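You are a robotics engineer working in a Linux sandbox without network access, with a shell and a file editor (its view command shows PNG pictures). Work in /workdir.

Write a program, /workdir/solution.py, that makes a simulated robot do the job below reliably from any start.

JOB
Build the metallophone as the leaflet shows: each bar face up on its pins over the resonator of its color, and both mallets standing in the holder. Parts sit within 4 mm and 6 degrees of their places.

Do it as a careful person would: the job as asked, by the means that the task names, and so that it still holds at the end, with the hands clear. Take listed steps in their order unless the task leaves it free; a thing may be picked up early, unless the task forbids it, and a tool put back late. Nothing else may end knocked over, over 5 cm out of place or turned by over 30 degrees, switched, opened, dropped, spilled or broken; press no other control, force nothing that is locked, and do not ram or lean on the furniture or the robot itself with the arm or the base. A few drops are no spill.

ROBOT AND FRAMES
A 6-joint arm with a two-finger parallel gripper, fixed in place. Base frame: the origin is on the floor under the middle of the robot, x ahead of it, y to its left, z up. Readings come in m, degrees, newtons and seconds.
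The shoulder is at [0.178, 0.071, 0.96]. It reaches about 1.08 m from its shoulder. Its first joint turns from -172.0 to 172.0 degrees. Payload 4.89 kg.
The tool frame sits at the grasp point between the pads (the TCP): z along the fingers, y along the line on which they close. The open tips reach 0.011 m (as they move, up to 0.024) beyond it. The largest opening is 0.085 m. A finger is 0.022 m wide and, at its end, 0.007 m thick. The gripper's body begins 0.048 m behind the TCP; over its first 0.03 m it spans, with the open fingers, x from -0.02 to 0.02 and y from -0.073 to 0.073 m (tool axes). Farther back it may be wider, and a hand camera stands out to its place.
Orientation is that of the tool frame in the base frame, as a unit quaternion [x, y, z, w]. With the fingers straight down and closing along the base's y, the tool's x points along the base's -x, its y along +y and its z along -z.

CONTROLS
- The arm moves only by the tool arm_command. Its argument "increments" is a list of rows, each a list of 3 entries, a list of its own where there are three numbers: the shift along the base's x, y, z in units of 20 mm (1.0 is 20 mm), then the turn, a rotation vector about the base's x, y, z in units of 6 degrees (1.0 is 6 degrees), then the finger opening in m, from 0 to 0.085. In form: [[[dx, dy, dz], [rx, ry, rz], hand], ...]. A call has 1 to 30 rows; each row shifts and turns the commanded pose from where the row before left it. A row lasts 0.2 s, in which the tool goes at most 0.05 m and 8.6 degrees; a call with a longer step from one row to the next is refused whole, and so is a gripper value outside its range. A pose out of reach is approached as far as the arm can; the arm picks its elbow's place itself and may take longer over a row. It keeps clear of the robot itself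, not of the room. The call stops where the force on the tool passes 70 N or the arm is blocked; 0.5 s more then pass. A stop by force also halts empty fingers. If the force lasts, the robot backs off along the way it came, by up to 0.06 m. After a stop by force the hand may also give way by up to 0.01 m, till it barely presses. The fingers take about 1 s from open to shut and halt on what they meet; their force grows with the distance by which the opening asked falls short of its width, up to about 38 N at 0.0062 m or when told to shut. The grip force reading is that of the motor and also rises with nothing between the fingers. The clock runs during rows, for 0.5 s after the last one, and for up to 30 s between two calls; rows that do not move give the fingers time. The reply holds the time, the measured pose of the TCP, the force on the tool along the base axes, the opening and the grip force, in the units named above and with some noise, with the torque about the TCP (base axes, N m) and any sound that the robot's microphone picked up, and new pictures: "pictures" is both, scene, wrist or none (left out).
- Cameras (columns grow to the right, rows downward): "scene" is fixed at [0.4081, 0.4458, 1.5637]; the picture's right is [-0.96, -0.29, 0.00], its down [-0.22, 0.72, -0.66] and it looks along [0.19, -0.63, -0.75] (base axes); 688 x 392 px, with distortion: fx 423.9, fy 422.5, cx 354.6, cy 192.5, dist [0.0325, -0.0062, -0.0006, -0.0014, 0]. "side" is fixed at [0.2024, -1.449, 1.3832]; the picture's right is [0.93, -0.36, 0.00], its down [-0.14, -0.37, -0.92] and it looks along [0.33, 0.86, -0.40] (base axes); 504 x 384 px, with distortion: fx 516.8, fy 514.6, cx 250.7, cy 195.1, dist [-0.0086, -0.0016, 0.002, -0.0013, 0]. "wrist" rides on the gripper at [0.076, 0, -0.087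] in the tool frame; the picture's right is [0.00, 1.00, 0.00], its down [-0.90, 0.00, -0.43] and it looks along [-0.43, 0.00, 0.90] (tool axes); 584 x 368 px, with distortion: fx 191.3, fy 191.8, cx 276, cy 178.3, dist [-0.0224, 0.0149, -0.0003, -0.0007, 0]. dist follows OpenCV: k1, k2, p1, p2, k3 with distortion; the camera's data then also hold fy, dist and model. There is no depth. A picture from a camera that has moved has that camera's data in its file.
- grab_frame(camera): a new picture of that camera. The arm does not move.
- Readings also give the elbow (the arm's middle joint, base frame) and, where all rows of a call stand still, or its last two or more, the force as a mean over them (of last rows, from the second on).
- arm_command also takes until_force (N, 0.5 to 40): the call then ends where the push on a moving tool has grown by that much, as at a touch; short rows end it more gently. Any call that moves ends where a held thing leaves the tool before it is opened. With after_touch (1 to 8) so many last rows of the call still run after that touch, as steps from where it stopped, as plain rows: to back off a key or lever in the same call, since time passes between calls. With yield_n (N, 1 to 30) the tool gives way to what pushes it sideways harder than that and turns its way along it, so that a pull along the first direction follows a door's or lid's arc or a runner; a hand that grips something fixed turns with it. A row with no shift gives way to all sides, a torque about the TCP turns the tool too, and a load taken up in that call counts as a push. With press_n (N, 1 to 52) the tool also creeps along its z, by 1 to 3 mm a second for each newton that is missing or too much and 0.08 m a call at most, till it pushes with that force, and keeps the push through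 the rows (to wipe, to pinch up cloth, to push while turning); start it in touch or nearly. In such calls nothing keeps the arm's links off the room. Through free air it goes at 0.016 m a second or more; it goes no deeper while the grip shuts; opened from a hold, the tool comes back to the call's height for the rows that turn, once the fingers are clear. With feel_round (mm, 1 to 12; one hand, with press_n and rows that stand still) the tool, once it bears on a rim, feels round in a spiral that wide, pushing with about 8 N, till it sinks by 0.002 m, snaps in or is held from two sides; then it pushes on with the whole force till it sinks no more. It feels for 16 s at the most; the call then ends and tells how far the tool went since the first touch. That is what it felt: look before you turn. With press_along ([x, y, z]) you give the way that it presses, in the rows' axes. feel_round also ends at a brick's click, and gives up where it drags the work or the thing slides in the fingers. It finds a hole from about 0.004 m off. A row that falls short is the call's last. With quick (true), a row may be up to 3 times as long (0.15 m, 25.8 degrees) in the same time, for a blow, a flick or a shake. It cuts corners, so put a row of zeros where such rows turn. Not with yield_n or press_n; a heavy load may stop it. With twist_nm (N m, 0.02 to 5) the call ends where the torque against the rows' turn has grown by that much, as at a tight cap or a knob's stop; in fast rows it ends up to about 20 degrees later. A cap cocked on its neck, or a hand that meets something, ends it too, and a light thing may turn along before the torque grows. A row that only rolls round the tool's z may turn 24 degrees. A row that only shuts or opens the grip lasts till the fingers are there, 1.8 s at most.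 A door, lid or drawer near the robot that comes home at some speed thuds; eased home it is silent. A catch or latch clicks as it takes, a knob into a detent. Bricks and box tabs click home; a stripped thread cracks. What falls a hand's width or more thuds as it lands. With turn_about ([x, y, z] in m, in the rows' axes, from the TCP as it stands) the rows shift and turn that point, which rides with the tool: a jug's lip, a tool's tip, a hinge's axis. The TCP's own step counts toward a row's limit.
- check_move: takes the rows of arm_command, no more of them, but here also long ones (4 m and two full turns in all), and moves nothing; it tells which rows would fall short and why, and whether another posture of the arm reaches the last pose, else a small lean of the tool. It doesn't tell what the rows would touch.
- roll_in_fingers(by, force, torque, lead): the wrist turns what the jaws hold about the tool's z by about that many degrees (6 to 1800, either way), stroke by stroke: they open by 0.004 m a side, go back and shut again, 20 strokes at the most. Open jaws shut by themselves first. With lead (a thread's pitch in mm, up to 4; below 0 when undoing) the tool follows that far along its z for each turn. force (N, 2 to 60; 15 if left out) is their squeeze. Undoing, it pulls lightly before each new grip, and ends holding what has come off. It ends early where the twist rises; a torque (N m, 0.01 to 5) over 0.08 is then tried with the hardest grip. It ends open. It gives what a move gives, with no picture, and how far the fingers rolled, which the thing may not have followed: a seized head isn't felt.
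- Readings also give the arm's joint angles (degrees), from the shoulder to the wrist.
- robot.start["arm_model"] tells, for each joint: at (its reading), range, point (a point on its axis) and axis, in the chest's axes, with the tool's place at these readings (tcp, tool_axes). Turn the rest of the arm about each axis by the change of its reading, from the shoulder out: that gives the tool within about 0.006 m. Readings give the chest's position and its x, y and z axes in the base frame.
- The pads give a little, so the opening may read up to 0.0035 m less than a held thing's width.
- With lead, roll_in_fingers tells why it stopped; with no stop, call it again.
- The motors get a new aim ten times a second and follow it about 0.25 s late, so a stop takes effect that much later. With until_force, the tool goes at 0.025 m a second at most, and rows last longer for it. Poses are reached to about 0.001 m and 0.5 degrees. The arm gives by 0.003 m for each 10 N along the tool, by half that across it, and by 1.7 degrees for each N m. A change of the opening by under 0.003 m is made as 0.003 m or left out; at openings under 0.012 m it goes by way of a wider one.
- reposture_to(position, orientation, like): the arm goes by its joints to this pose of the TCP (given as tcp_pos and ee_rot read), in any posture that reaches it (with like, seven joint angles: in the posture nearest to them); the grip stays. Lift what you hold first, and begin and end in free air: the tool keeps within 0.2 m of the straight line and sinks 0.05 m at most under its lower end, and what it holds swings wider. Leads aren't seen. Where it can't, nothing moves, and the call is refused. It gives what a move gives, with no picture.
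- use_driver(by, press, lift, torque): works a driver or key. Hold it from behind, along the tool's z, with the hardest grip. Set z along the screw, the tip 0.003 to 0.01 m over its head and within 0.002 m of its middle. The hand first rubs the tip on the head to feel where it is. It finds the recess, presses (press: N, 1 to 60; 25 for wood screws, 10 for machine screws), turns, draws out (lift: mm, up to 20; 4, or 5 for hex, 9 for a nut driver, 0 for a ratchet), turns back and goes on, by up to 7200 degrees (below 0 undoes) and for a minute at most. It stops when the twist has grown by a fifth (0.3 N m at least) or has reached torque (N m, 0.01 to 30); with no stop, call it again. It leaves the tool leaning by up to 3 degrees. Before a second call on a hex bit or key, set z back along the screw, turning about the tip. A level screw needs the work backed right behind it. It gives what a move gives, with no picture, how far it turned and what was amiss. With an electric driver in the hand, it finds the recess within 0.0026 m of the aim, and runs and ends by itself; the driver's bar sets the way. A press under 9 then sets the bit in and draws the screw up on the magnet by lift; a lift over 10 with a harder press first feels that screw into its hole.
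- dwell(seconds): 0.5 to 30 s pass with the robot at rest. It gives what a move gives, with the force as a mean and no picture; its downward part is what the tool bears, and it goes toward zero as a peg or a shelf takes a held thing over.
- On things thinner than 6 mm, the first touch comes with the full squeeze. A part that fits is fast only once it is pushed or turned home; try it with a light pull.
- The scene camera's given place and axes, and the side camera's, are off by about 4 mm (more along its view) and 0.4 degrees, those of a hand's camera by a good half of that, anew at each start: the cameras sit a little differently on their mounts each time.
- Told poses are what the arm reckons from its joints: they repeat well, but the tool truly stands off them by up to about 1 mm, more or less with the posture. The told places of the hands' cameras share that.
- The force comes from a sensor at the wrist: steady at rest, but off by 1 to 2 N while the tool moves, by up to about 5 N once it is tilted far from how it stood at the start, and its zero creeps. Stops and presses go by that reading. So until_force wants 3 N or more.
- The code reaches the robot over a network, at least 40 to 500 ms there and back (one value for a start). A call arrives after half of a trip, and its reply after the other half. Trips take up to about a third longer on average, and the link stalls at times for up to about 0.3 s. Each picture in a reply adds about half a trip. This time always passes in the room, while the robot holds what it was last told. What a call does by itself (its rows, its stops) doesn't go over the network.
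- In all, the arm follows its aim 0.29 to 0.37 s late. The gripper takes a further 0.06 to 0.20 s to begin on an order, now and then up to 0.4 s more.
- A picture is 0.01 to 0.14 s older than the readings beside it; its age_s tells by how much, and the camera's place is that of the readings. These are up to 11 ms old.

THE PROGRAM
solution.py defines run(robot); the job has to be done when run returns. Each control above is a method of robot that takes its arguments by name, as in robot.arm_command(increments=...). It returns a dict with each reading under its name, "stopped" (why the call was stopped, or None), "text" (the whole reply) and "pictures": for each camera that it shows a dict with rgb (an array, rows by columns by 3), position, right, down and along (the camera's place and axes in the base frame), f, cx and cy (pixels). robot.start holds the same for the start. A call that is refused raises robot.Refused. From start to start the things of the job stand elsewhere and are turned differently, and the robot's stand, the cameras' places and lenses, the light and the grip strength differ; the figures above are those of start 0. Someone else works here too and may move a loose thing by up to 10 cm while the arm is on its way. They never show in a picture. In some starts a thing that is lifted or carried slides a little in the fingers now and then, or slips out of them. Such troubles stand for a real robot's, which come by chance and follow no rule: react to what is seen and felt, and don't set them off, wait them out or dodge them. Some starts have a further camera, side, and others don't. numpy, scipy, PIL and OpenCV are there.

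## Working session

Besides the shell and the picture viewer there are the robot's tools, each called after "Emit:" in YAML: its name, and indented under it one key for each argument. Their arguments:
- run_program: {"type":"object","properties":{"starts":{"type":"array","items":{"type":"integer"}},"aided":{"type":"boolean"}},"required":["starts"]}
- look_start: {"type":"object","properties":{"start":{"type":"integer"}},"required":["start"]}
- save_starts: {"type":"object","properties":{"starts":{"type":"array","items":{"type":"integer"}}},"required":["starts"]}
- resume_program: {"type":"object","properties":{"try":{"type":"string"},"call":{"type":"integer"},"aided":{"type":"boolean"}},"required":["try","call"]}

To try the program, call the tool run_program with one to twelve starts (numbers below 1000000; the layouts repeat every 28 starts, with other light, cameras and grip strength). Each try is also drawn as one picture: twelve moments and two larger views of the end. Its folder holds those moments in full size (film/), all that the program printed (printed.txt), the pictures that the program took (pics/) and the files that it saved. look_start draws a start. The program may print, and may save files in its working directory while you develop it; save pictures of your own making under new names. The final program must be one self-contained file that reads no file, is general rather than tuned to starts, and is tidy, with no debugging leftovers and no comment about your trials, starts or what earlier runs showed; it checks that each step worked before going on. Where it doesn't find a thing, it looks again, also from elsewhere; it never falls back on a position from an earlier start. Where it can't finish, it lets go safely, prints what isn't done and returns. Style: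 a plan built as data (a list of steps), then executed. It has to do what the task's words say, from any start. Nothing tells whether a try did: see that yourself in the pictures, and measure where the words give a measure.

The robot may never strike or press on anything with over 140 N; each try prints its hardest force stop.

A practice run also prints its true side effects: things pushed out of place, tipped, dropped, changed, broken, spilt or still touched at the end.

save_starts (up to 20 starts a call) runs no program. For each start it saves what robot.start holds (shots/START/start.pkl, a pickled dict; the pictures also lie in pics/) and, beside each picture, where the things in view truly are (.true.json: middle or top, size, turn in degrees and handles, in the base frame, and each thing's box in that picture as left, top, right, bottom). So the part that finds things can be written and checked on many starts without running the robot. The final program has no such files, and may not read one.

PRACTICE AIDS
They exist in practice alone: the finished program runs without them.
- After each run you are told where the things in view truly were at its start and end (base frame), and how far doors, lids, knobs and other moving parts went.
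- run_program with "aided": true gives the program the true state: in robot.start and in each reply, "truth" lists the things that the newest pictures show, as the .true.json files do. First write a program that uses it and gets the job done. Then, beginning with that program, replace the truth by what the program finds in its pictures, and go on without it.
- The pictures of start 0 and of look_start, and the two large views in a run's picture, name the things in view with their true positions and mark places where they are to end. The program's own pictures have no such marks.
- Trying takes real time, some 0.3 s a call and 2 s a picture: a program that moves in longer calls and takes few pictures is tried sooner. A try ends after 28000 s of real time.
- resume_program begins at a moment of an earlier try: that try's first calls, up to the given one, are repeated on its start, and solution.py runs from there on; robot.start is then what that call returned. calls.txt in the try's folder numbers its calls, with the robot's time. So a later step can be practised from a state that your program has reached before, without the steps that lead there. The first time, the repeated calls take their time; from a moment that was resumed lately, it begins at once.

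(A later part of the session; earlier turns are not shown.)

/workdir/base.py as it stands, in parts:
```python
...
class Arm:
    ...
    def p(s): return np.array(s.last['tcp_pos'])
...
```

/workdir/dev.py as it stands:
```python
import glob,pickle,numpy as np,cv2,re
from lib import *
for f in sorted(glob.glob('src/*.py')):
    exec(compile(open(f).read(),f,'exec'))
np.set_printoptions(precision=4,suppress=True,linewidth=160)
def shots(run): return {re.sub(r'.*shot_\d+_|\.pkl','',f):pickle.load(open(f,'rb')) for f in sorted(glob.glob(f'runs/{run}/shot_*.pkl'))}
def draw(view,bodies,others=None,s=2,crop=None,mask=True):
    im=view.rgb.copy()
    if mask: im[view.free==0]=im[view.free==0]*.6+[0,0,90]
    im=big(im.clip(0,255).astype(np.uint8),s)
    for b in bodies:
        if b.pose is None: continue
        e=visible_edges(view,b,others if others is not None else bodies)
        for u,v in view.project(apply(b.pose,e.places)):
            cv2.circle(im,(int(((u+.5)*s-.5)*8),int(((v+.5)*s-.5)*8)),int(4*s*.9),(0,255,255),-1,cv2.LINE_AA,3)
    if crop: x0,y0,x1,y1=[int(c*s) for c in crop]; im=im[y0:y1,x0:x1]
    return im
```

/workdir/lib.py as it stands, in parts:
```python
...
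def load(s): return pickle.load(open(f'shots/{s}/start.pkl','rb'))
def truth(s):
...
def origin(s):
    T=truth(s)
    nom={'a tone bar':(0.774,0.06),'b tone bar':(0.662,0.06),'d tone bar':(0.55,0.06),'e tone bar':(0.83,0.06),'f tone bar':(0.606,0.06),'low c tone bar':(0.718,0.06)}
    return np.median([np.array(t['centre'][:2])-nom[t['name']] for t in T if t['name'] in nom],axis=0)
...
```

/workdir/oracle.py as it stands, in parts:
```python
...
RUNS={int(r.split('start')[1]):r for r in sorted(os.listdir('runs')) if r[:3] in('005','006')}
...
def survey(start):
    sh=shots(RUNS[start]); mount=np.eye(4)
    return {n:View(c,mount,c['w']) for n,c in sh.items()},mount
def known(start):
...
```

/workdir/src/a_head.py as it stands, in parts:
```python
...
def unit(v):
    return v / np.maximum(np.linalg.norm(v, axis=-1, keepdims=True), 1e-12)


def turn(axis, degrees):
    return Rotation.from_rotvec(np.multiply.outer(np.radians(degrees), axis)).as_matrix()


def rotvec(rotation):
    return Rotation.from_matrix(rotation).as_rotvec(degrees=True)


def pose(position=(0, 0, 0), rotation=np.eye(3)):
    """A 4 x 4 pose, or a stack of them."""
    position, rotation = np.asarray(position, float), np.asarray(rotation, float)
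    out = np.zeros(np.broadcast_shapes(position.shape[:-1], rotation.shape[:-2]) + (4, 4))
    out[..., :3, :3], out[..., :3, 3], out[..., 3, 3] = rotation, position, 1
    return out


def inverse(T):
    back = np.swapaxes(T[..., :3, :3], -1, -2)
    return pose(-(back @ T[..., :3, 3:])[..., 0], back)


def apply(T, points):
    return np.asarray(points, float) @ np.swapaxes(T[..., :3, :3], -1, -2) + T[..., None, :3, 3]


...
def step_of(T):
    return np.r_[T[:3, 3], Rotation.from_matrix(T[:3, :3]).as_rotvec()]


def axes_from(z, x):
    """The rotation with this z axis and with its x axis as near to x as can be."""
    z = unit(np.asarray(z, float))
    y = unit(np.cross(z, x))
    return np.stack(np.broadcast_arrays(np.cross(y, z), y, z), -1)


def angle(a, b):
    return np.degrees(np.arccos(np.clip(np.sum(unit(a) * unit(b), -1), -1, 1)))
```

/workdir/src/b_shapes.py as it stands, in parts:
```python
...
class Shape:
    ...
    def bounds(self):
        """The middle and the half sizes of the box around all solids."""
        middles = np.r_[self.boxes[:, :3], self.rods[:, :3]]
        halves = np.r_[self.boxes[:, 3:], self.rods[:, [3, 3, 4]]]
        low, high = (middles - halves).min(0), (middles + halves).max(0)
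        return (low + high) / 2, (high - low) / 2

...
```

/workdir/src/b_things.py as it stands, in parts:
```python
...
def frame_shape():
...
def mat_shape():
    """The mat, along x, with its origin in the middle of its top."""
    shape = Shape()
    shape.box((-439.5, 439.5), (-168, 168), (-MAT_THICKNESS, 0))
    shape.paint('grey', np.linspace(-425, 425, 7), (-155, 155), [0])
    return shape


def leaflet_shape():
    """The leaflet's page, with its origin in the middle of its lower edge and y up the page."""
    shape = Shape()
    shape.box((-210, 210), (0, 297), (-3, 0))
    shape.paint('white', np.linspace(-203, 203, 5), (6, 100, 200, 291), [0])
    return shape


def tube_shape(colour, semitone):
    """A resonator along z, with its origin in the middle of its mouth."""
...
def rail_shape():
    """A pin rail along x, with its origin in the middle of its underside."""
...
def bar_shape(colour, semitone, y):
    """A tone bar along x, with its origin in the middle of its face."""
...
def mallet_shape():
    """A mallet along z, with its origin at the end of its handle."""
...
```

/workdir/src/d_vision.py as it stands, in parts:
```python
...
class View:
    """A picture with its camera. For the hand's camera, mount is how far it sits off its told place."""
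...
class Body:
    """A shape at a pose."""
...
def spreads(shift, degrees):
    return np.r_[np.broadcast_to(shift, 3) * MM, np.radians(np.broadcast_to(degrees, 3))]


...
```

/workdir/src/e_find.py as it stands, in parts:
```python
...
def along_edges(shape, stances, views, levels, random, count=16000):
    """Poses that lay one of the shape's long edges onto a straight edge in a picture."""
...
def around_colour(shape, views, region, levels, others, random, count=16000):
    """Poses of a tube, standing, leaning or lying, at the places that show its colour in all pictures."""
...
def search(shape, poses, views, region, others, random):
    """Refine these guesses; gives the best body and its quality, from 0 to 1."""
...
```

```bash
cd /workdir && cat > v/f2.py <<'E'
import sys,time; sys.path.insert(0,'.')
from oracle import *
def run(s):
    V,mount=survey(s); views=list(V.values())
    rnd=np.random.default_rng(s); t0=time.time()
    o=np.r_[origin(s%28),0]+[.75,-.25,.749]
    frame=Body(frame_shape(),pose(o+[.004,-.004,.004],turn(X,.7)))
    fit({frame:spreads(8,2)},views,[],(7,5,3)); fit({frame:spreads(5,2)},views,[],(4,3,2),mount=spreads(3,.3))
    z=frame.pose[2,3]; c=frame.pose[:3,3]
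    region=((c[0]-.34,c[0]+.3),(c[1]-.56,c[1]+.56),(z-.016,z+.2)); B={'frame':frame}; Q={}
    def get(n,sh,stn,lv):
        O=[b for k,b in B.items() if k!='mat']
        P=along_edges(sh,stn,views,lv,rnd) if stn else around_colour(sh,views,region,lv,O,rnd)
        B[n],Q[n]=search(sh,P,views,region,O,rnd)
    get('mat',mat_shape(),[np.eye(3)],(z-.012,z-.006)); get('leaflet',leaflet_shape(),[turn(X,60)],(z-.013,z-.007))
    lv=(z-.009,z+.009)
    for i,(col,n,semi) in enumerate(NOTES): get(n,bar_shape(col,semi,HOLE_ROW[i]),[np.eye(3)],(z,z+.009))
    for i in range(2): get('rail%d'%i,rail_shape(),[np.eye(3),turn(X,90)],(z-.009,z+.002))
    for i in range(2): get('mallet%d'%i,mallet_shape(),[turn(Y,90)],lv)
    for col,n,semi in NOTES: get(col,tube_shape(col,semi),None,(z-.009,z+.002))
    T=truth(s%28); line=f'{s} t={time.time()-t0:.0f} '
    for n,b in B.items():
        if n=='frame': continue
        mid=apply(b.pose,[b.shape.bounds[0]])[0]
        nm={'low C':'low c tone bar','rail0':'pin rail','rail1':'pin rail'}.get(n,n.lower()+' tone bar' if len(n)==1 else n+' resonator')
        e=[np.linalg.norm(mid-t['centre'])*1e3 for t in T if t['name']==nm]
        tl=angle(b.pose[:3,2],Z)
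        if e and min(e)<4 and Q[n]>.55 and tl<4: continue
        if n in('mat','high C','mallet0','mallet1','leaflet'):
            nom={'mat':[(-62,-18,-4)],'leaflet':[(226,-19,120)],'high C':[(-144,-350,11)]}.get(n,[(36,-348,16),(84,-348,16)])
            if np.linalg.norm((mid-o)*1e3-nom,axis=1).min()<8 and Q[n]>.5: continue
        line+=f'| {n} q{Q[n]:.2f} '+(f'e{min(e):.0f}' if e else str(((mid-o)*1e3).round()))+f' t{tl:.0f} '
    print(line,flush=True)
    pickle.dump(({n:b.pose for n,b in B.items()},mount),open(f'v/fd_{s}.pkl','wb'))
from multiprocessing import Pool
cv2.setNumThreads(1)
with Pool(2) as p: p.map(run,[int(a) for a in sys.argv[1:]] or list(RUNS),1)
E
export OMP_NUM_THREADS=1 OPENBLAS_NUM_THREADS=1; time python v/f2.py
```

```text
17 t=46 | rail1 q0.76 e2 t88 | white q0.71 [ 139. -119.   12.] t54 
3 t=46 | F q0.74 e1 t7 | orange q0.54 e2 t1 | white q0.45 [-210. -282.   19.] t89 
14 t=34 | leaflet q0.34 [-290. -171.  125.] t64 | low C q0.76 e2 t5 | F q0.77 e1 t11 | A q0.71 e2 t5 | rail0 q0.69 e1 t4 | red q0.65 e1 t40 | yellow q0.44 e1 t2 | white q0.41 [-206. -405.    5.] t92 
13 t=35 | mat q0.72 [-58. -19. -12.] t0 | low C q0.66 e11 t6 | D q0.80 e9 t1 | E q0.63 e9 t0 | F q0.72 e9 t1 | G q0.78 e10 t1 | A q0.71 e9 t2 | B q0.65 e11 t4 | high C q0.68 [-141. -351.    0.] t8 | rail0 q0.61 e8 t3 | rail1 q0.59 e8 t1 | mallet0 q0.62 [  85. -347.    7.] t90 | mallet1 q0.45 [  85. -349.    8.] t90 | red q0.72 e9 t1 | orange q0.66 e10 t1 | yellow q0.76 e10 t2 | green q0.64 e9 t1 | blue q0.74 e12 t1 | purple q0.74 e10 t2 | pink q0.68 e10 t2 | white q0.60 [-258. -168.   -3.] t86 
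18 t=34 | leaflet q0.42 [ 24. -22. 121.] t58 | low C q0.72 e7 t2 | D q0.73 e7 t2 | E q0.67 e8 t1 | F q0.77 e6 t2 | G q0.60 e8 t3 | A q0.76 e7 t2 | B q0.70 e8 t5 | high C q0.63 [-142. -350.   -1.] t10 | rail0 q0.61 e7 t3 | rail1 q0.59 e7 t1 | mallet0 q0.48 [  81. -348.   12.] t92 | mallet1 q0.44 [  35. -347.   10.] t91 | red q0.68 e7 t1 | orange q0.50 e8 t1 | yellow q0.53 e8 t2 | green q0.68 e8 t1 | blue q0.59 e11 t1 | purple q0.65 e9 t1 | pink q0.58 e8 t2 | white q0.63 [129. -38.   0.] t77 
19 t=34 | leaflet q0.56 [228. -27. 126.] t60 | F q0.78 e2 t16 | G q0.59 e1 t39 | A q0.72 e2 t5 | white q0.39 [-143. -403.   14.] t150 
22 t=33 | mallet1 q0.49 [  84. -349.   15.] t92 | green q0.69 e1 t50 | white q0.45 [-203. -313.   13.] t97 
25 t=33 | rail1 q0.68 e1 t89 | yellow q0.67 e1 t45 | white q0.69 [ -16. -434.   20.] t2 
27 t=33 | F q0.69 e1 t16 | A q0.72 e1 t4 | mallet1 q0.50 [  84. -346.   15.] t91 | white q0.49 [-205. -315.    7.] t93 
28 t=32 | yellow q0.54 e2 t2 | white q0.63 [ 137. -123.   13.] t52 
38 t=32 | leaflet q0.58 [226. -20. 132.] t60 | low C q0.56 e7 t1 | D q0.66 e7 t0 | E q0.55 e6 t3 | F q0.62 e8 t3 | G q0.78 e7 t5 | A q0.59 e7 t3 | B q0.56 e9 t3 | high C q0.70 [-147. -348.   19.] t4 | rail0 q0.55 e9 t17 | rail1 q0.55 e9 t4 | mallet0 q0.64 [  78. -348.   25.] t91 | mallet1 q0.58 [  78. -347.   25.] t89 | red q0.70 e8 t1 | orange q0.64 e8 t1 | yellow q0.42 e19 t41 | green q0.65 e8 t1 | blue q0.53 e8 t2 | purple q0.54 e7 t1 | pink q0.65 e8 t1 | white q0.44 [-210. -382.   29.] t92 
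29 t=33 | G q0.78 e1 t31 | mallet1 q0.50 [  83. -350.   16.] t91 | white q0.50 [181. 113.  23.] t72 
4 t=33 | mallet1 q0.47 [  84. -349.   15.] t92 | pink q0.61 e1 t56 | white q0.42 [-206. -301.    5.] t91 
48 t=33 | low C q0.72 e3 t5 | F q0.67 e2 t13 | A q0.68 e3 t6 | B q0.68 e3 t4 | mallet1 q0.50 [  82. -349.   13.] t91 | white q0.62 [ 134. -129.    9.] t60 
real	4m7.013s
user	8m4.011s
sys	0m4.799s
```

```bash
cd /workdir
python - <<'E'
import pickle
for s in (0,5,13):
    st=pickle.load(open(f'/workdir/shots/{s}/start.pkl','rb'))
    print(st['arm_model']); print(st['joint angles'],st['tcp_pos'],st['ee_rot'],st['elbow'],st['chest position'])
print(st['text'])
E
cat runs/006_start25/calls.txt | head -30
```

```text
{'at': [-58.97, 9.87, 0.0, 94.38, 104.3, 90.0, -58.92], 'range': [[-170.0, 170.0], [-95.0, 112.0], [0.0, 0.0], [2.0, 164.0], [-66.0, 273.0], [-170.0, 170.0], [-175.0, 175.0]], 'point': [[0.06, 0.0, 0.0], [0.1782, 0.0711, 0.0], [0.1782, 0.0711, 0.0], [0.1036, -0.0588, 0.4187], [0.2994, -0.3844, 0.3222], [0.4082, -0.3189, 0.3222], [0.4598, -0.4047, 0.2223]], 'axis': [[0.0, 0.0, 1.0], [0.8569, 0.5155, 0.0], [0.0, 0.0, 0.0], [0.8569, 0.5155, 0.0], [-0.8569, -0.5155, 0.0], [-0.5155, 0.8569, -0.0009], [0.0004, -0.0008, -1.0]], 'slides': [False, False, False, False, False, False, False], 'tcp': [0.4599, -0.4048, 0.0803], 'tool_axes': [[-1.0, 0.0007, -0.0004], [0.0007, 1.0, -0.0008], [0.0004, -0.0008, -1.0]]}
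[-59.0, 9.9, 0.0, 94.4, 104.3, 90.0, -58.9] [0.4597, -0.4048, 1.0403] [0.0, 1.0, 0.0, 0.0] [0.1039, -0.0589, 1.379] [-0.0, -0.0, 0.9602]
{'at': [24.77, -4.18, 0.0, 99.13, 94.94, 90.0, 24.79], 'range': [[-170.0, 170.0], [-95.0, 112.0], [0.0, 0.0], [2.0, 164.0], [-66.0, 273.0], [-170.0, 170.0], [-175.0, 175.0]], 'point': [[0.06, 0.0, 0.0], [0.0022, 0.1253, 0.0], [0.0022, 0.1253, 0.0], [0.0289, -0.0066, 0.4239], [0.3836, 0.157, 0.39], [0.3303, 0.2723, 0.39], [0.4211, 0.3142, 0.29]], 'axis': [[0.0, 0.0, 1.0], [-0.419, 0.908, 0.0], [0.0, 0.0, 0.0], [-0.419, 0.908, 0.0], [0.419, -0.908, 0.0], [-0.908, -0.419, 0.0001], [-0.0001, -0.0001, -1.0]], 'slides': [False, False, False, False, False, False, False], 'tcp': [0.4211, 0.3142, 0.148], 'tool_axes': [[-1.0, 0.0003, 0.0001], [0.0003, 1.0, -0.0001], [-0.0001, -0.0001, -1.0]]}
[24.8, -4.2, 0.0, 99.1, 94.9, 90.0, 24.8] [0.4213, 0.3141, 1.108] [0.0, 1.0, 0.0, 0.0] [0.029, -0.0071, 1.384] [0.0001, -0.0, 0.9599]
{'at': [-12.23, -6.55, 0.0, 104.97, 98.44, 89.98, -12.2], 'range': [[-170.0, 170.0], [-95.0, 112.0], [0.0, 0.0], [2.0, 164.0], [-66.0, 273.0], [-170.0, 170.0], [-175.0, 175.0]], 'point': [[0.06, 0.0, 0.0], [0.0892, 0.1349, 0.0], [0.0892, 0.1349, 0.0], [0.0141, 0.0171, 0.4222], [0.3931, -0.065, 0.3648], [0.42, 0.0591, 0.3648], [0.5178, 0.0379, 0.2648]], 'axis': [[0.0, 0.0, 1.0], [0.2118, 0.9773, 0.0], [0.0, 0.0, 0.0], [0.2118, 0.9773, 0.0], [-0.2118, -0.9773, 0.0], [-0.9773, 0.2118, -0.0003], [0.0003, 0.0003, -1.0]], 'slides': [False, False, False, False, False, False, False], 'tcp': [0.5178, 0.038, 0.1228], 'tool_axes': [[-1.0, 0.0006, -0.0003], [0.0006, 1.0, 0.0003], [0.0003, 0.0003, -1.0]]}
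[-12.2, -6.5, 0.0, 105.0, 98.4, 90.0, -12.2] [0.518, 0.0378, 1.0828] [0.0, 1.0, 0.0, 0.0] [0.0142, 0.0171, 1.3819] [-0.0001, 0.0001, 0.9599]
time_s: 0.0
tcp_pos: [0.518, 0.0378, 1.0828]
ee_rot: [0.0, 1.0, 0.0, 0.0]
ft_force: [0.0, 0.0, 0.0]
moment: [0.0, 0.0, 0.0]
gripper_width: 0.0853
grasp_force: 0.1
joint angles: [-12.2, -6.5, 0.0, 105.0, 98.4, 90.0, -12.2]
elbow: [0.0142, 0.0171, 1.3819]
chest position: [-0.0001, 0.0001, 0.9599]
chest axes: [[1.0, -0.0002, 0.0], [0.0002, 1.0, 0.0], [0.0, 0.0, 1.0]]
1 2.5 s arm_command
2 2.9 s grab_frame
3 5.7 s arm_command
4 6.2 s grab_frame
5 8.5 s arm_command
6 8.9 s grab_frame
7 11.9 s arm_command
8 12.3 s grab_frame
9 15.3 s arm_command
10 15.8 s grab_frame
11 17.9 s arm_command
12 18.3 s grab_frame
13 22.1 s arm_command
14 22.5 s grab_frame
15 26.4 s arm_command
16 26.8 s grab_frame
17 30.8 s arm_command
18 31.2 s grab_frame
```

```bash
cd /workdir && python - <<'E'
from dev import *
for s in range(0,34,3):
    st=load(s); c=st['pictures']['wrist']; am=st['arm_model']
    T=pose(st['tcp_pos'],Rotation.from_quat(st['ee_rot']).as_matrix())
    v=View(c); L=inverse(T)@v.told
    print(s,L[:3,3],L[:3,2],c['f'],c['cx'],c['cy'],c['rgb'].shape,list(st['pictures']), np.round(st['pictures']['scene']['position'],2))
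E
ls runs/004_start0/film | head -20
```

```text
0 [ 0.0752  0.0015 -0.0863] [-0.4316 -0.0006  0.9021] 191.3 276.0 178.3 (368, 584, 3) ['scene', 'wrist', 'side'] [0.41 0.45 1.56]
3 [ 0.0769  0.0011 -0.0865] [-0.4294 -0.0002  0.9031] 191.3 276.0 178.3 (368, 584, 3) ['scene', 'wrist', 'side'] [ 0.33 -0.89  1.42]
6 [ 0.0763  0.001  -0.0866] [-0.4303 -0.0019  0.9027] 191.3 276.0 178.3 (368, 584, 3) ['scene', 'wrist', 'side'] [0.42 0.38 1.74]
9 [ 0.0749  0.0004 -0.0864] [-0.4314  0.0002  0.9022] 191.3 276.0 178.3 (368, 584, 3) ['scene', 'wrist', 'side'] [ 0.46 -0.88  1.5 ]
12 [ 0.0748 -0.0002 -0.0866] [-0.4314 -0.0015  0.9022] 191.3 276.0 178.3 (368, 584, 3) ['scene', 'wrist', 'side'] [0.36 0.59 1.52]
15 [ 0.0751 -0.0012 -0.0866] [-0.4318 -0.0008  0.902 ] 191.3 276.0 178.3 (368, 584, 3) ['scene', 'wrist', 'side'] [0.35 0.83 1.7 ]
18 [ 0.0762 -0.0006 -0.0868] [-0.4315  0.0001  0.9021] 191.3 276.0 178.3 (368, 584, 3) ['scene', 'wrist', 'side'] [0.05 0.37 1.42]
21 [ 0.0755 -0.001  -0.0863] [-0.4308  0.0002  0.9024] 191.3 276.0 178.3 (368, 584, 3) ['scene', 'wrist', 'side'] [ 0.43 -0.69  1.7 ]
24 [ 0.0745 -0.0005 -0.0866] [-0.4298  0.0006  0.9029] 191.3 276.0 178.3 (368, 584, 3) ['scene', 'wrist', 'side'] [ 0.09 -0.96  1.82]
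27 [ 0.0751  0.0004 -0.0867] [-0.4328  0.0012  0.9015] 191.3 276.0 178.3 (368, 584, 3) ['scene', 'wrist', 'side'] [ 0.38 -0.61  1.75]
30 [ 0.0743 -0.0006 -0.0865] [-0.4318  0.0008  0.902 ] 191.3 276.0 178.3 (368, 584, 3) ['scene', 'wrist', 'side'] [0.49 0.61 1.52]
33 [ 0.0766  0.001  -0.0862] [-0.4303  0.0006  0.9027] 191.3 276.0 178.3 (368, 584, 3) ['scene', 'wrist', 'side'] [ 0.35 -0.85  1.44]
00_0s.png
01_7s.png
02_14s.png
03_19s.png
04_25s.png
05_33s.png
06_39s.png
07_45s.png
08_50s.png
09_56s.png
10_63s.png
11_65s.png
```

```bash
cd /workdir && python - <<'E'
from oracle import *
for s in (13,18):
    st=pickle.load(open(f'runs/{RUNS[s]}/start.pkl','rb'))
    T=pose(st['tcp_pos'],Rotation.from_quat(st['ee_rot']).as_matrix()); L=inverse(T)@View(st['pictures']['wrist']).told
    print('start',step_of(inverse(HAND_CAMERA)@L)*[1e3,1e3,1e3,57.3,57.3,57.3])
    for n,c in shots(RUNS[s]).items():
        L=inverse(pose(c['p'],c['R']))@View(c).told
        print(s,n,step_of(inverse(HAND_CAMERA)@L)*[1e3,1e3,1e3,57.3,57.3,57.3],c.get('age_s'))
E
```

```text
start [ 0.8     1.0012  0.9207 -0.0025 -0.0005  0.0811]
13 over [ 1.0232  0.8221  1.0591  0.0204 -0.0556 -0.0391] 0.029
13 fL [0.7044 1.1293 0.9622 0.027  0.0647 0.061 ] 0.038
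13 nL [0.0763 1.1826 1.1743 0.1529 0.1164 0.1427] 0.021
13 nM [ 0.8216  1.2329  1.1973 -0.0455 -0.0442  0.0815] 0.023
13 nR [ 0.6271  1.2612  0.6575  0.0172 -0.0922  0.0463] 0.021
13 fR [ 0.7     0.8336  1.4389 -0.0684 -0.0373  0.0595] 0.036
13 c90b [-1.4131  0.3262  0.6132 -0.0928  0.0424 -0.0378] 0.024
13 c0 [ 0.7     1.1323  0.9844  0.0267  0.0022 -0.0502] 0.045
13 cm90b [ 1.2855 -0.1899  0.3249 -0.0235 -0.0494 -0.0088] 0.033
start [-0.6    -0.2666  0.0944 -0.0641  0.0069  0.0229]
18 over [-0.6    -0.5332  0.1888 -0.0333  0.0274  0.0269] 0.087
18 fL [-0.8351 -0.2989 -0.3046 -0.0254  0.0738 -0.0284] 0.089
18 nL [-0.8157 -0.2343 -0.279   0.0119  0.0534  0.0085] 0.08
18 nM [-0.6263 -0.3537  0.1669 -0.0191  0.0153  0.0374] 0.096
18 nR [-0.5268 -0.5327  0.1877 -0.0744 -0.0026  0.0148] 0.088
18 fR [-0.8522 -0.4073  0.1203 -0.0683  0.0572  0.0974] 0.089
18 c90b [ 1.292  -0.8012  0.4112 -0.0595 -0.1138  0.068 ] 0.093
18 c0 [-0.5592 -0.4441  0.1138 -0.1078  0.0117 -0.0368] 0.088
18 cm90b [-0.7733  0.3131  0.3857 -0.1112  0.1531 -0.0269] 0.082
```

```bash
cd /workdir
cat > src/c_hand.py <<'E'
# ---------------------------------------------------------------- model of the robot

OPEN = 0.085
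HAND_CAMERA = pose((0.0756, 0, -0.0866), axes_from((-0.431, 0, 0.9024), Y))
SHOULDER = np.array([0.06, 0, 0.96])
SIDE_STEP, WRIST_LINK, TOOL_LINK, LONGEST_SPAN = 0.134, 0.1, 0.242, 0.808

Posture = namedtuple('Posture', 'wrist across out forearm span roll lean')


def fingertip(opening):
    """How far the fingertips reach beyond the TCP at this opening."""
    return np.sqrt(0.0575 ** 2 - (opening / 2 - 0.0057) ** 2) - 0.033


def hand_links(opening):
    """One finger's links as (y, z) of both ends, half their thickness, and half their width along x."""
    pad, tip = opening / 2, fingertip(opening)
    knuckle, heel = (pad + 0.0075, tip - 0.0445), (pad + 0.0255, tip - 0.051)
    crank = (0.055 + 0.007 * opening / OPEN, -0.0635 - 0.0235 * opening / OPEN)
    return [((pad + 0.0037, tip - 0.0037), (pad + 0.0037, tip - 0.036), 0.0037, 0.011),
            ((pad + 0.008, tip - 0.041), heel, 0.007, 0.0135),
            (knuckle, (0.0132, -0.0775), 0.007, 0.0195),
            (heel, crank, 0.007, 0.0135),
            (crank, (0.0306, -0.0835), 0.007, 0.0135)]


def hand_blocks(opening):
    """Corners of the blocks that make up the hand, in the tool's frame."""
    blocks = [np.array(list(product((-0.02, 0.02), (-0.03, 0.03), (-0.063, -0.08)))),
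              np.array(list(product((-0.032, 0.032), (-0.042, 0.042), (-0.074, -0.09))))]
    for (a, b, thick, wide), side in product(hand_links(opening), (-1, 1)):
        along = unit(np.subtract(b, a)) * thick
        across = np.array([along[1], -along[0]])
        ends = [end + sign * across for end in (a - along, b + along) for sign in (-1, 1)]
        blocks.append(np.array([(x, side * y, z) for y, z in ends for x in (-wide, wide)]))
    return blocks


def hand_balls(opening):
    """The hand as balls (x, y, z, radius) in the tool's frame, the bulky parts with room to spare."""
    balls = [(0, 0, -0.1, 0.046), (0, 0, -0.135, 0.052), (0, 0, -0.18, 0.055), (0, 0, -TOOL_LINK, 0.065),
             (0.081, 0, -0.098, 0.027), (0.055, 0, -0.125, 0.025), (-0.05, 0, -0.125, 0.027)]
    links = hand_links(opening)
    for side in (-1, 1):
        balls += [(x, side * (opening / 2 + y), fingertip(opening), 0) for x in (-0.011, 0, 0.011) for y in (0, 0.007)]
        for index, (a, b, thick, wide) in enumerate(links):
            spare = 2 * MM if index else 0
            balls += [(x, side * y, z, thick + spare) for y, z in np.linspace(a, b, (5, 2, 3, 3, 2)[index])
                      for x in np.linspace(thick - wide, wide - thick, 2 if index else 3)]
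    return np.array(balls)


def posture(tools):
    """Where the arm's wrist stands for these tool poses, how far the arm is stretched and its last joints turned."""
    x, z = tools[..., :3, 0], tools[..., :3, 2]
    wrist = tools[..., :3, 3] - TOOL_LINK * z
    ahead, left, _ = np.moveaxis(wrist - SHOULDER, -1, 0)
    heading = np.arctan2(left, ahead) - np.arcsin(SIDE_STEP / np.maximum(np.hypot(ahead, left), SIDE_STEP))
    across = np.stack([-np.sin(heading), np.cos(heading), 0 * heading], -1)
    out = unit(np.cross(z, across))
    forearm = wrist - WRIST_LINK * out - SIDE_STEP * across
    roll = np.degrees(np.arctan2(np.sum(np.cross(x, out) * z, -1), -np.sum(x * out, -1)))
    return Posture(wrist, across, out, forearm, np.linalg.norm(forearm - SHOULDER, axis=-1), roll, np.abs(angle(z, across) - 90))


def strain(tools):
    """How awkward these tool poses are for the arm; infinite where it cannot take them."""
    arm, tilt = posture(tools), angle(tools[..., :3, 2], -Z)
    able = (arm.span < LONGEST_SPAN) & (arm.span > 0.2) & (np.abs(arm.roll) < 168) & (arm.lean < 62) & (tilt < 93)
    return np.where(able, (np.maximum(arm.span - 0.76, 0) / 0.04) ** 2 + 0.5 * (arm.roll / 170) ** 4 + (tilt / 45) ** 2, np.inf)


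def robot_balls(tools, opening):
    """The middles and radii of balls that cover the hand and the wrist."""
    hand, arm = hand_balls(opening), posture(tools)
    joints = [arm.wrist - WRIST_LINK * arm.out, arm.forearm + SIDE_STEP / 2 * arm.across, arm.forearm]
    return np.concatenate([apply(tools, hand[:, :3]), np.stack(joints, -2)], -2), np.r_[hand[:, 3], 0.065, 0.065, 0.07]


def sweep(start, end, stride, degrees=7.5):
    """Tool poses on the straight way from start to end, with the last joint turning evenly inside its range."""
    rolls = posture(np.array([start, end])).roll
    count = int(max(np.linalg.norm(end[:3, 3] - start[:3, 3]) / stride, 1e-3) + 0.999)
    while True:
        share = np.linspace(0, 1, count + 1)[:, None]
        places, z = (start[:3, k] + share * (end[:3, k] - start[:3, k]) for k in (3, 2))
        out = posture(pose(places, axes_from(z, X + Y))).out
        way = pose(places, axes_from(z, -out) @ turn(Z, np.interp(share[:, 0], (0, 1), rolls)))
        widest = np.linalg.norm(rotvec(way[1:, :3, :3] @ np.swapaxes(way[:-1, :3, :3], 1, 2)), axis=1).max()
        if widest <= degrees:
            return way[1:]
        count = int(count * widest / degrees) + 1


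E
cat > src/f_arm.py <<'E'
# ---------------------------------------------------------------- moving the arm

class Trouble(Exception):
    """A step went wrong in a way that a fresh look and another attempt may mend."""


class Arm:
    """The robot's controls in terms of tool poses, which are reckoned as the hand's camera reckons them."""

    def __init__(self, robot):
        self.robot, self.reply = robot, robot.start
        self.opening = min(robot.start['gripper_width'], OPEN)
        self.mount, self.offset = np.eye(4), np.zeros(3)
        self.view(robot.start['pictures']['wrist'])
        self.aim = self.pose

    @property
    def pose(self):
        return pose(self.reply['tcp_pos'] + self.offset, Rotation.from_quat(self.reply['ee_rot']).as_matrix())

    @property
    def width(self):
        return self.reply['gripper_width']

    def view(self, picture):
        view = View(picture, self.mount, min(self.width, OPEN))
        view.tool = view.told @ inverse(HAND_CAMERA)
        self.offset = view.tool[:3, 3] - self.reply['tcp_pos']
        dbg('picture', self, view, picture)  #dbg
        return view

    def _send(self, rows, **options):
        self.reply = self.robot.arm_command(increments=rows, **options)
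        dbg('sent', self, rows, options)  #dbg
        return self.reply['stopped']

    def follow(self, way, **options):
        """Move through these poses; gives why the arm stopped short, or None."""
        for first in range(0, len(way), 30):
            poses = np.r_[[self.aim], way[first:first + 30]]
            shifts = np.diff(poses[:, :3, 3], axis=0) / 0.02
            turns = rotvec(poses[1:, :3, :3] @ np.swapaxes(poses[:-1, :3, :3], 1, 2)) / 6
            stopped = self._send([[a.tolist(), b.tolist(), self.opening] for a, b in zip(shifts, turns)], **options)
            self.aim = poses[-1]
            if stopped or np.linalg.norm(self.pose[:3, 3] - self.aim[:3, 3]) > 4 * MM:
                self.aim = self.pose
                return stopped or 'it fell short'
        return None

    def go(self, *targets, stride=0.04):
        """Move through free air by way of these poses."""
        stopped = self.follow(np.concatenate([sweep(a, b, stride) for a, b in zip((self.aim,) + targets, targets)]))
        if stopped:
            raise Trouble(f'the arm stopped on its way ({stopped})')

    def feel(self, target, force=4.0, stride=5 * MM):
        """Move slowly to the target; gives whether a touch ended the move early."""
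        return self.follow(sweep(self.aim, target, stride), until_force=force) is not None

    def fingers(self, opening):
        self.opening = float(np.clip(opening, 0, OPEN))
        self._send([[[0, 0, 0], [0, 0, 0], self.opening]] * 2)

    def look(self):
        self._send([[[0, 0, 0], [0, 0, 0], self.opening]], pictures='wrist')
        return self.view(self.reply['pictures']['wrist'])


E
cat > build.sh <<'E'
#!/bin/bash
# build.sh [final] : concatenates src/*.py into solution.py; dev builds keep '#dbg' lines and append debug.py (+ $TAIL)
cd /workdir
if [ "$1" = final ]; then cat src/*.py | grep -v '#dbg$' > solution.py
else cat src/*.py debug.py $TAIL > solution.py; fi
python -m py_compile solution.py && wc -l solution.py
E
chmod +x build.sh
cat > debug.py <<'E'


import pickle, time
np.set_printoptions(precision=4, suppress=True, linewidth=200)
_N = [0, 0]
def mmdeg(T): return np.round(step_of(T) * [1e3, 1e3, 1e3, 57.296, 57.296, 57.296], 2)
def dbg(what, *a):
    if what == 'picture':
        arm, view, picture = a
        c = dict(picture); c['w'] = min(arm.width, OPEN); c['mount'] = arm.mount.copy(); c['truth'] = arm.reply.get('truth')
        view.n = _N[0]
        pickle.dump(c, open(f'shot_{_N[0]:03d}_{_N[0]}.pkl', 'wb')); _N[0] += 1
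    elif what == 'sent':
        arm, rows, o = a; r = arm.reply; _N[1] += 1
        print(f"   c{_N[1]} t={r['time_s']:.1f} n={len(rows)} p={np.round(arm.pose[:3,3]*1e3,1)} f={r['ft_force']} w={r['gripper_width']*1e3:.1f} g={r['grasp_force']}", o or '', r['stopped'] or '', r.get('sound') or '', f'pic{_N[0]}' if 'pictures' in o else '')
    else:
        print(what, *a)
E
cat > v/t1.py <<'E'
def run(robot):
    arm=Arm(robot); pickle.dump(robot.start,open('start.pkl','wb'))
    T={t['name']:t for t in robot.start['truth']}
    F=np.array([.75,-.25,.749])+np.array(T['b tone bar']['centre'])-[.662,.06,.76]
    def at(p,yaw=0,pitch=0,roll=0): return pose(F+p,turn(Y,-pitch)@turn(X,roll)@turn(Z,yaw)@np.diag([-1.,1,-1]))
    for t in [at(np.array([.70,-.17,1.11])-F),at([0,.27,.19],0,15),at([-.16,.28,.19]),at([-.13,.12,.17],-90,0,-20),at([-.13,0,.19]),at([-.16,-.33,.19]),at([-.03,-.3,.19],0,20),
              at([0,-.08,.14],90,0,25),at([.06,0,.17],0,35),at([.06,.08,.15],-90,0,-25)]:
        print(strain(t),posture(t).roll,posture(t).span)
        arm.go(t); arm.look(); print(arm.reply['joint angles'], mmdeg(inverse(t)@arm.pose), arm.offset*1e3)
E
TAIL=v/t1.py ./build.sh; sed -i 's/^for f in sorted/def dbg(*a): pass\nfor f in sorted/' dev.py
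```

```text
845 solution.py
```

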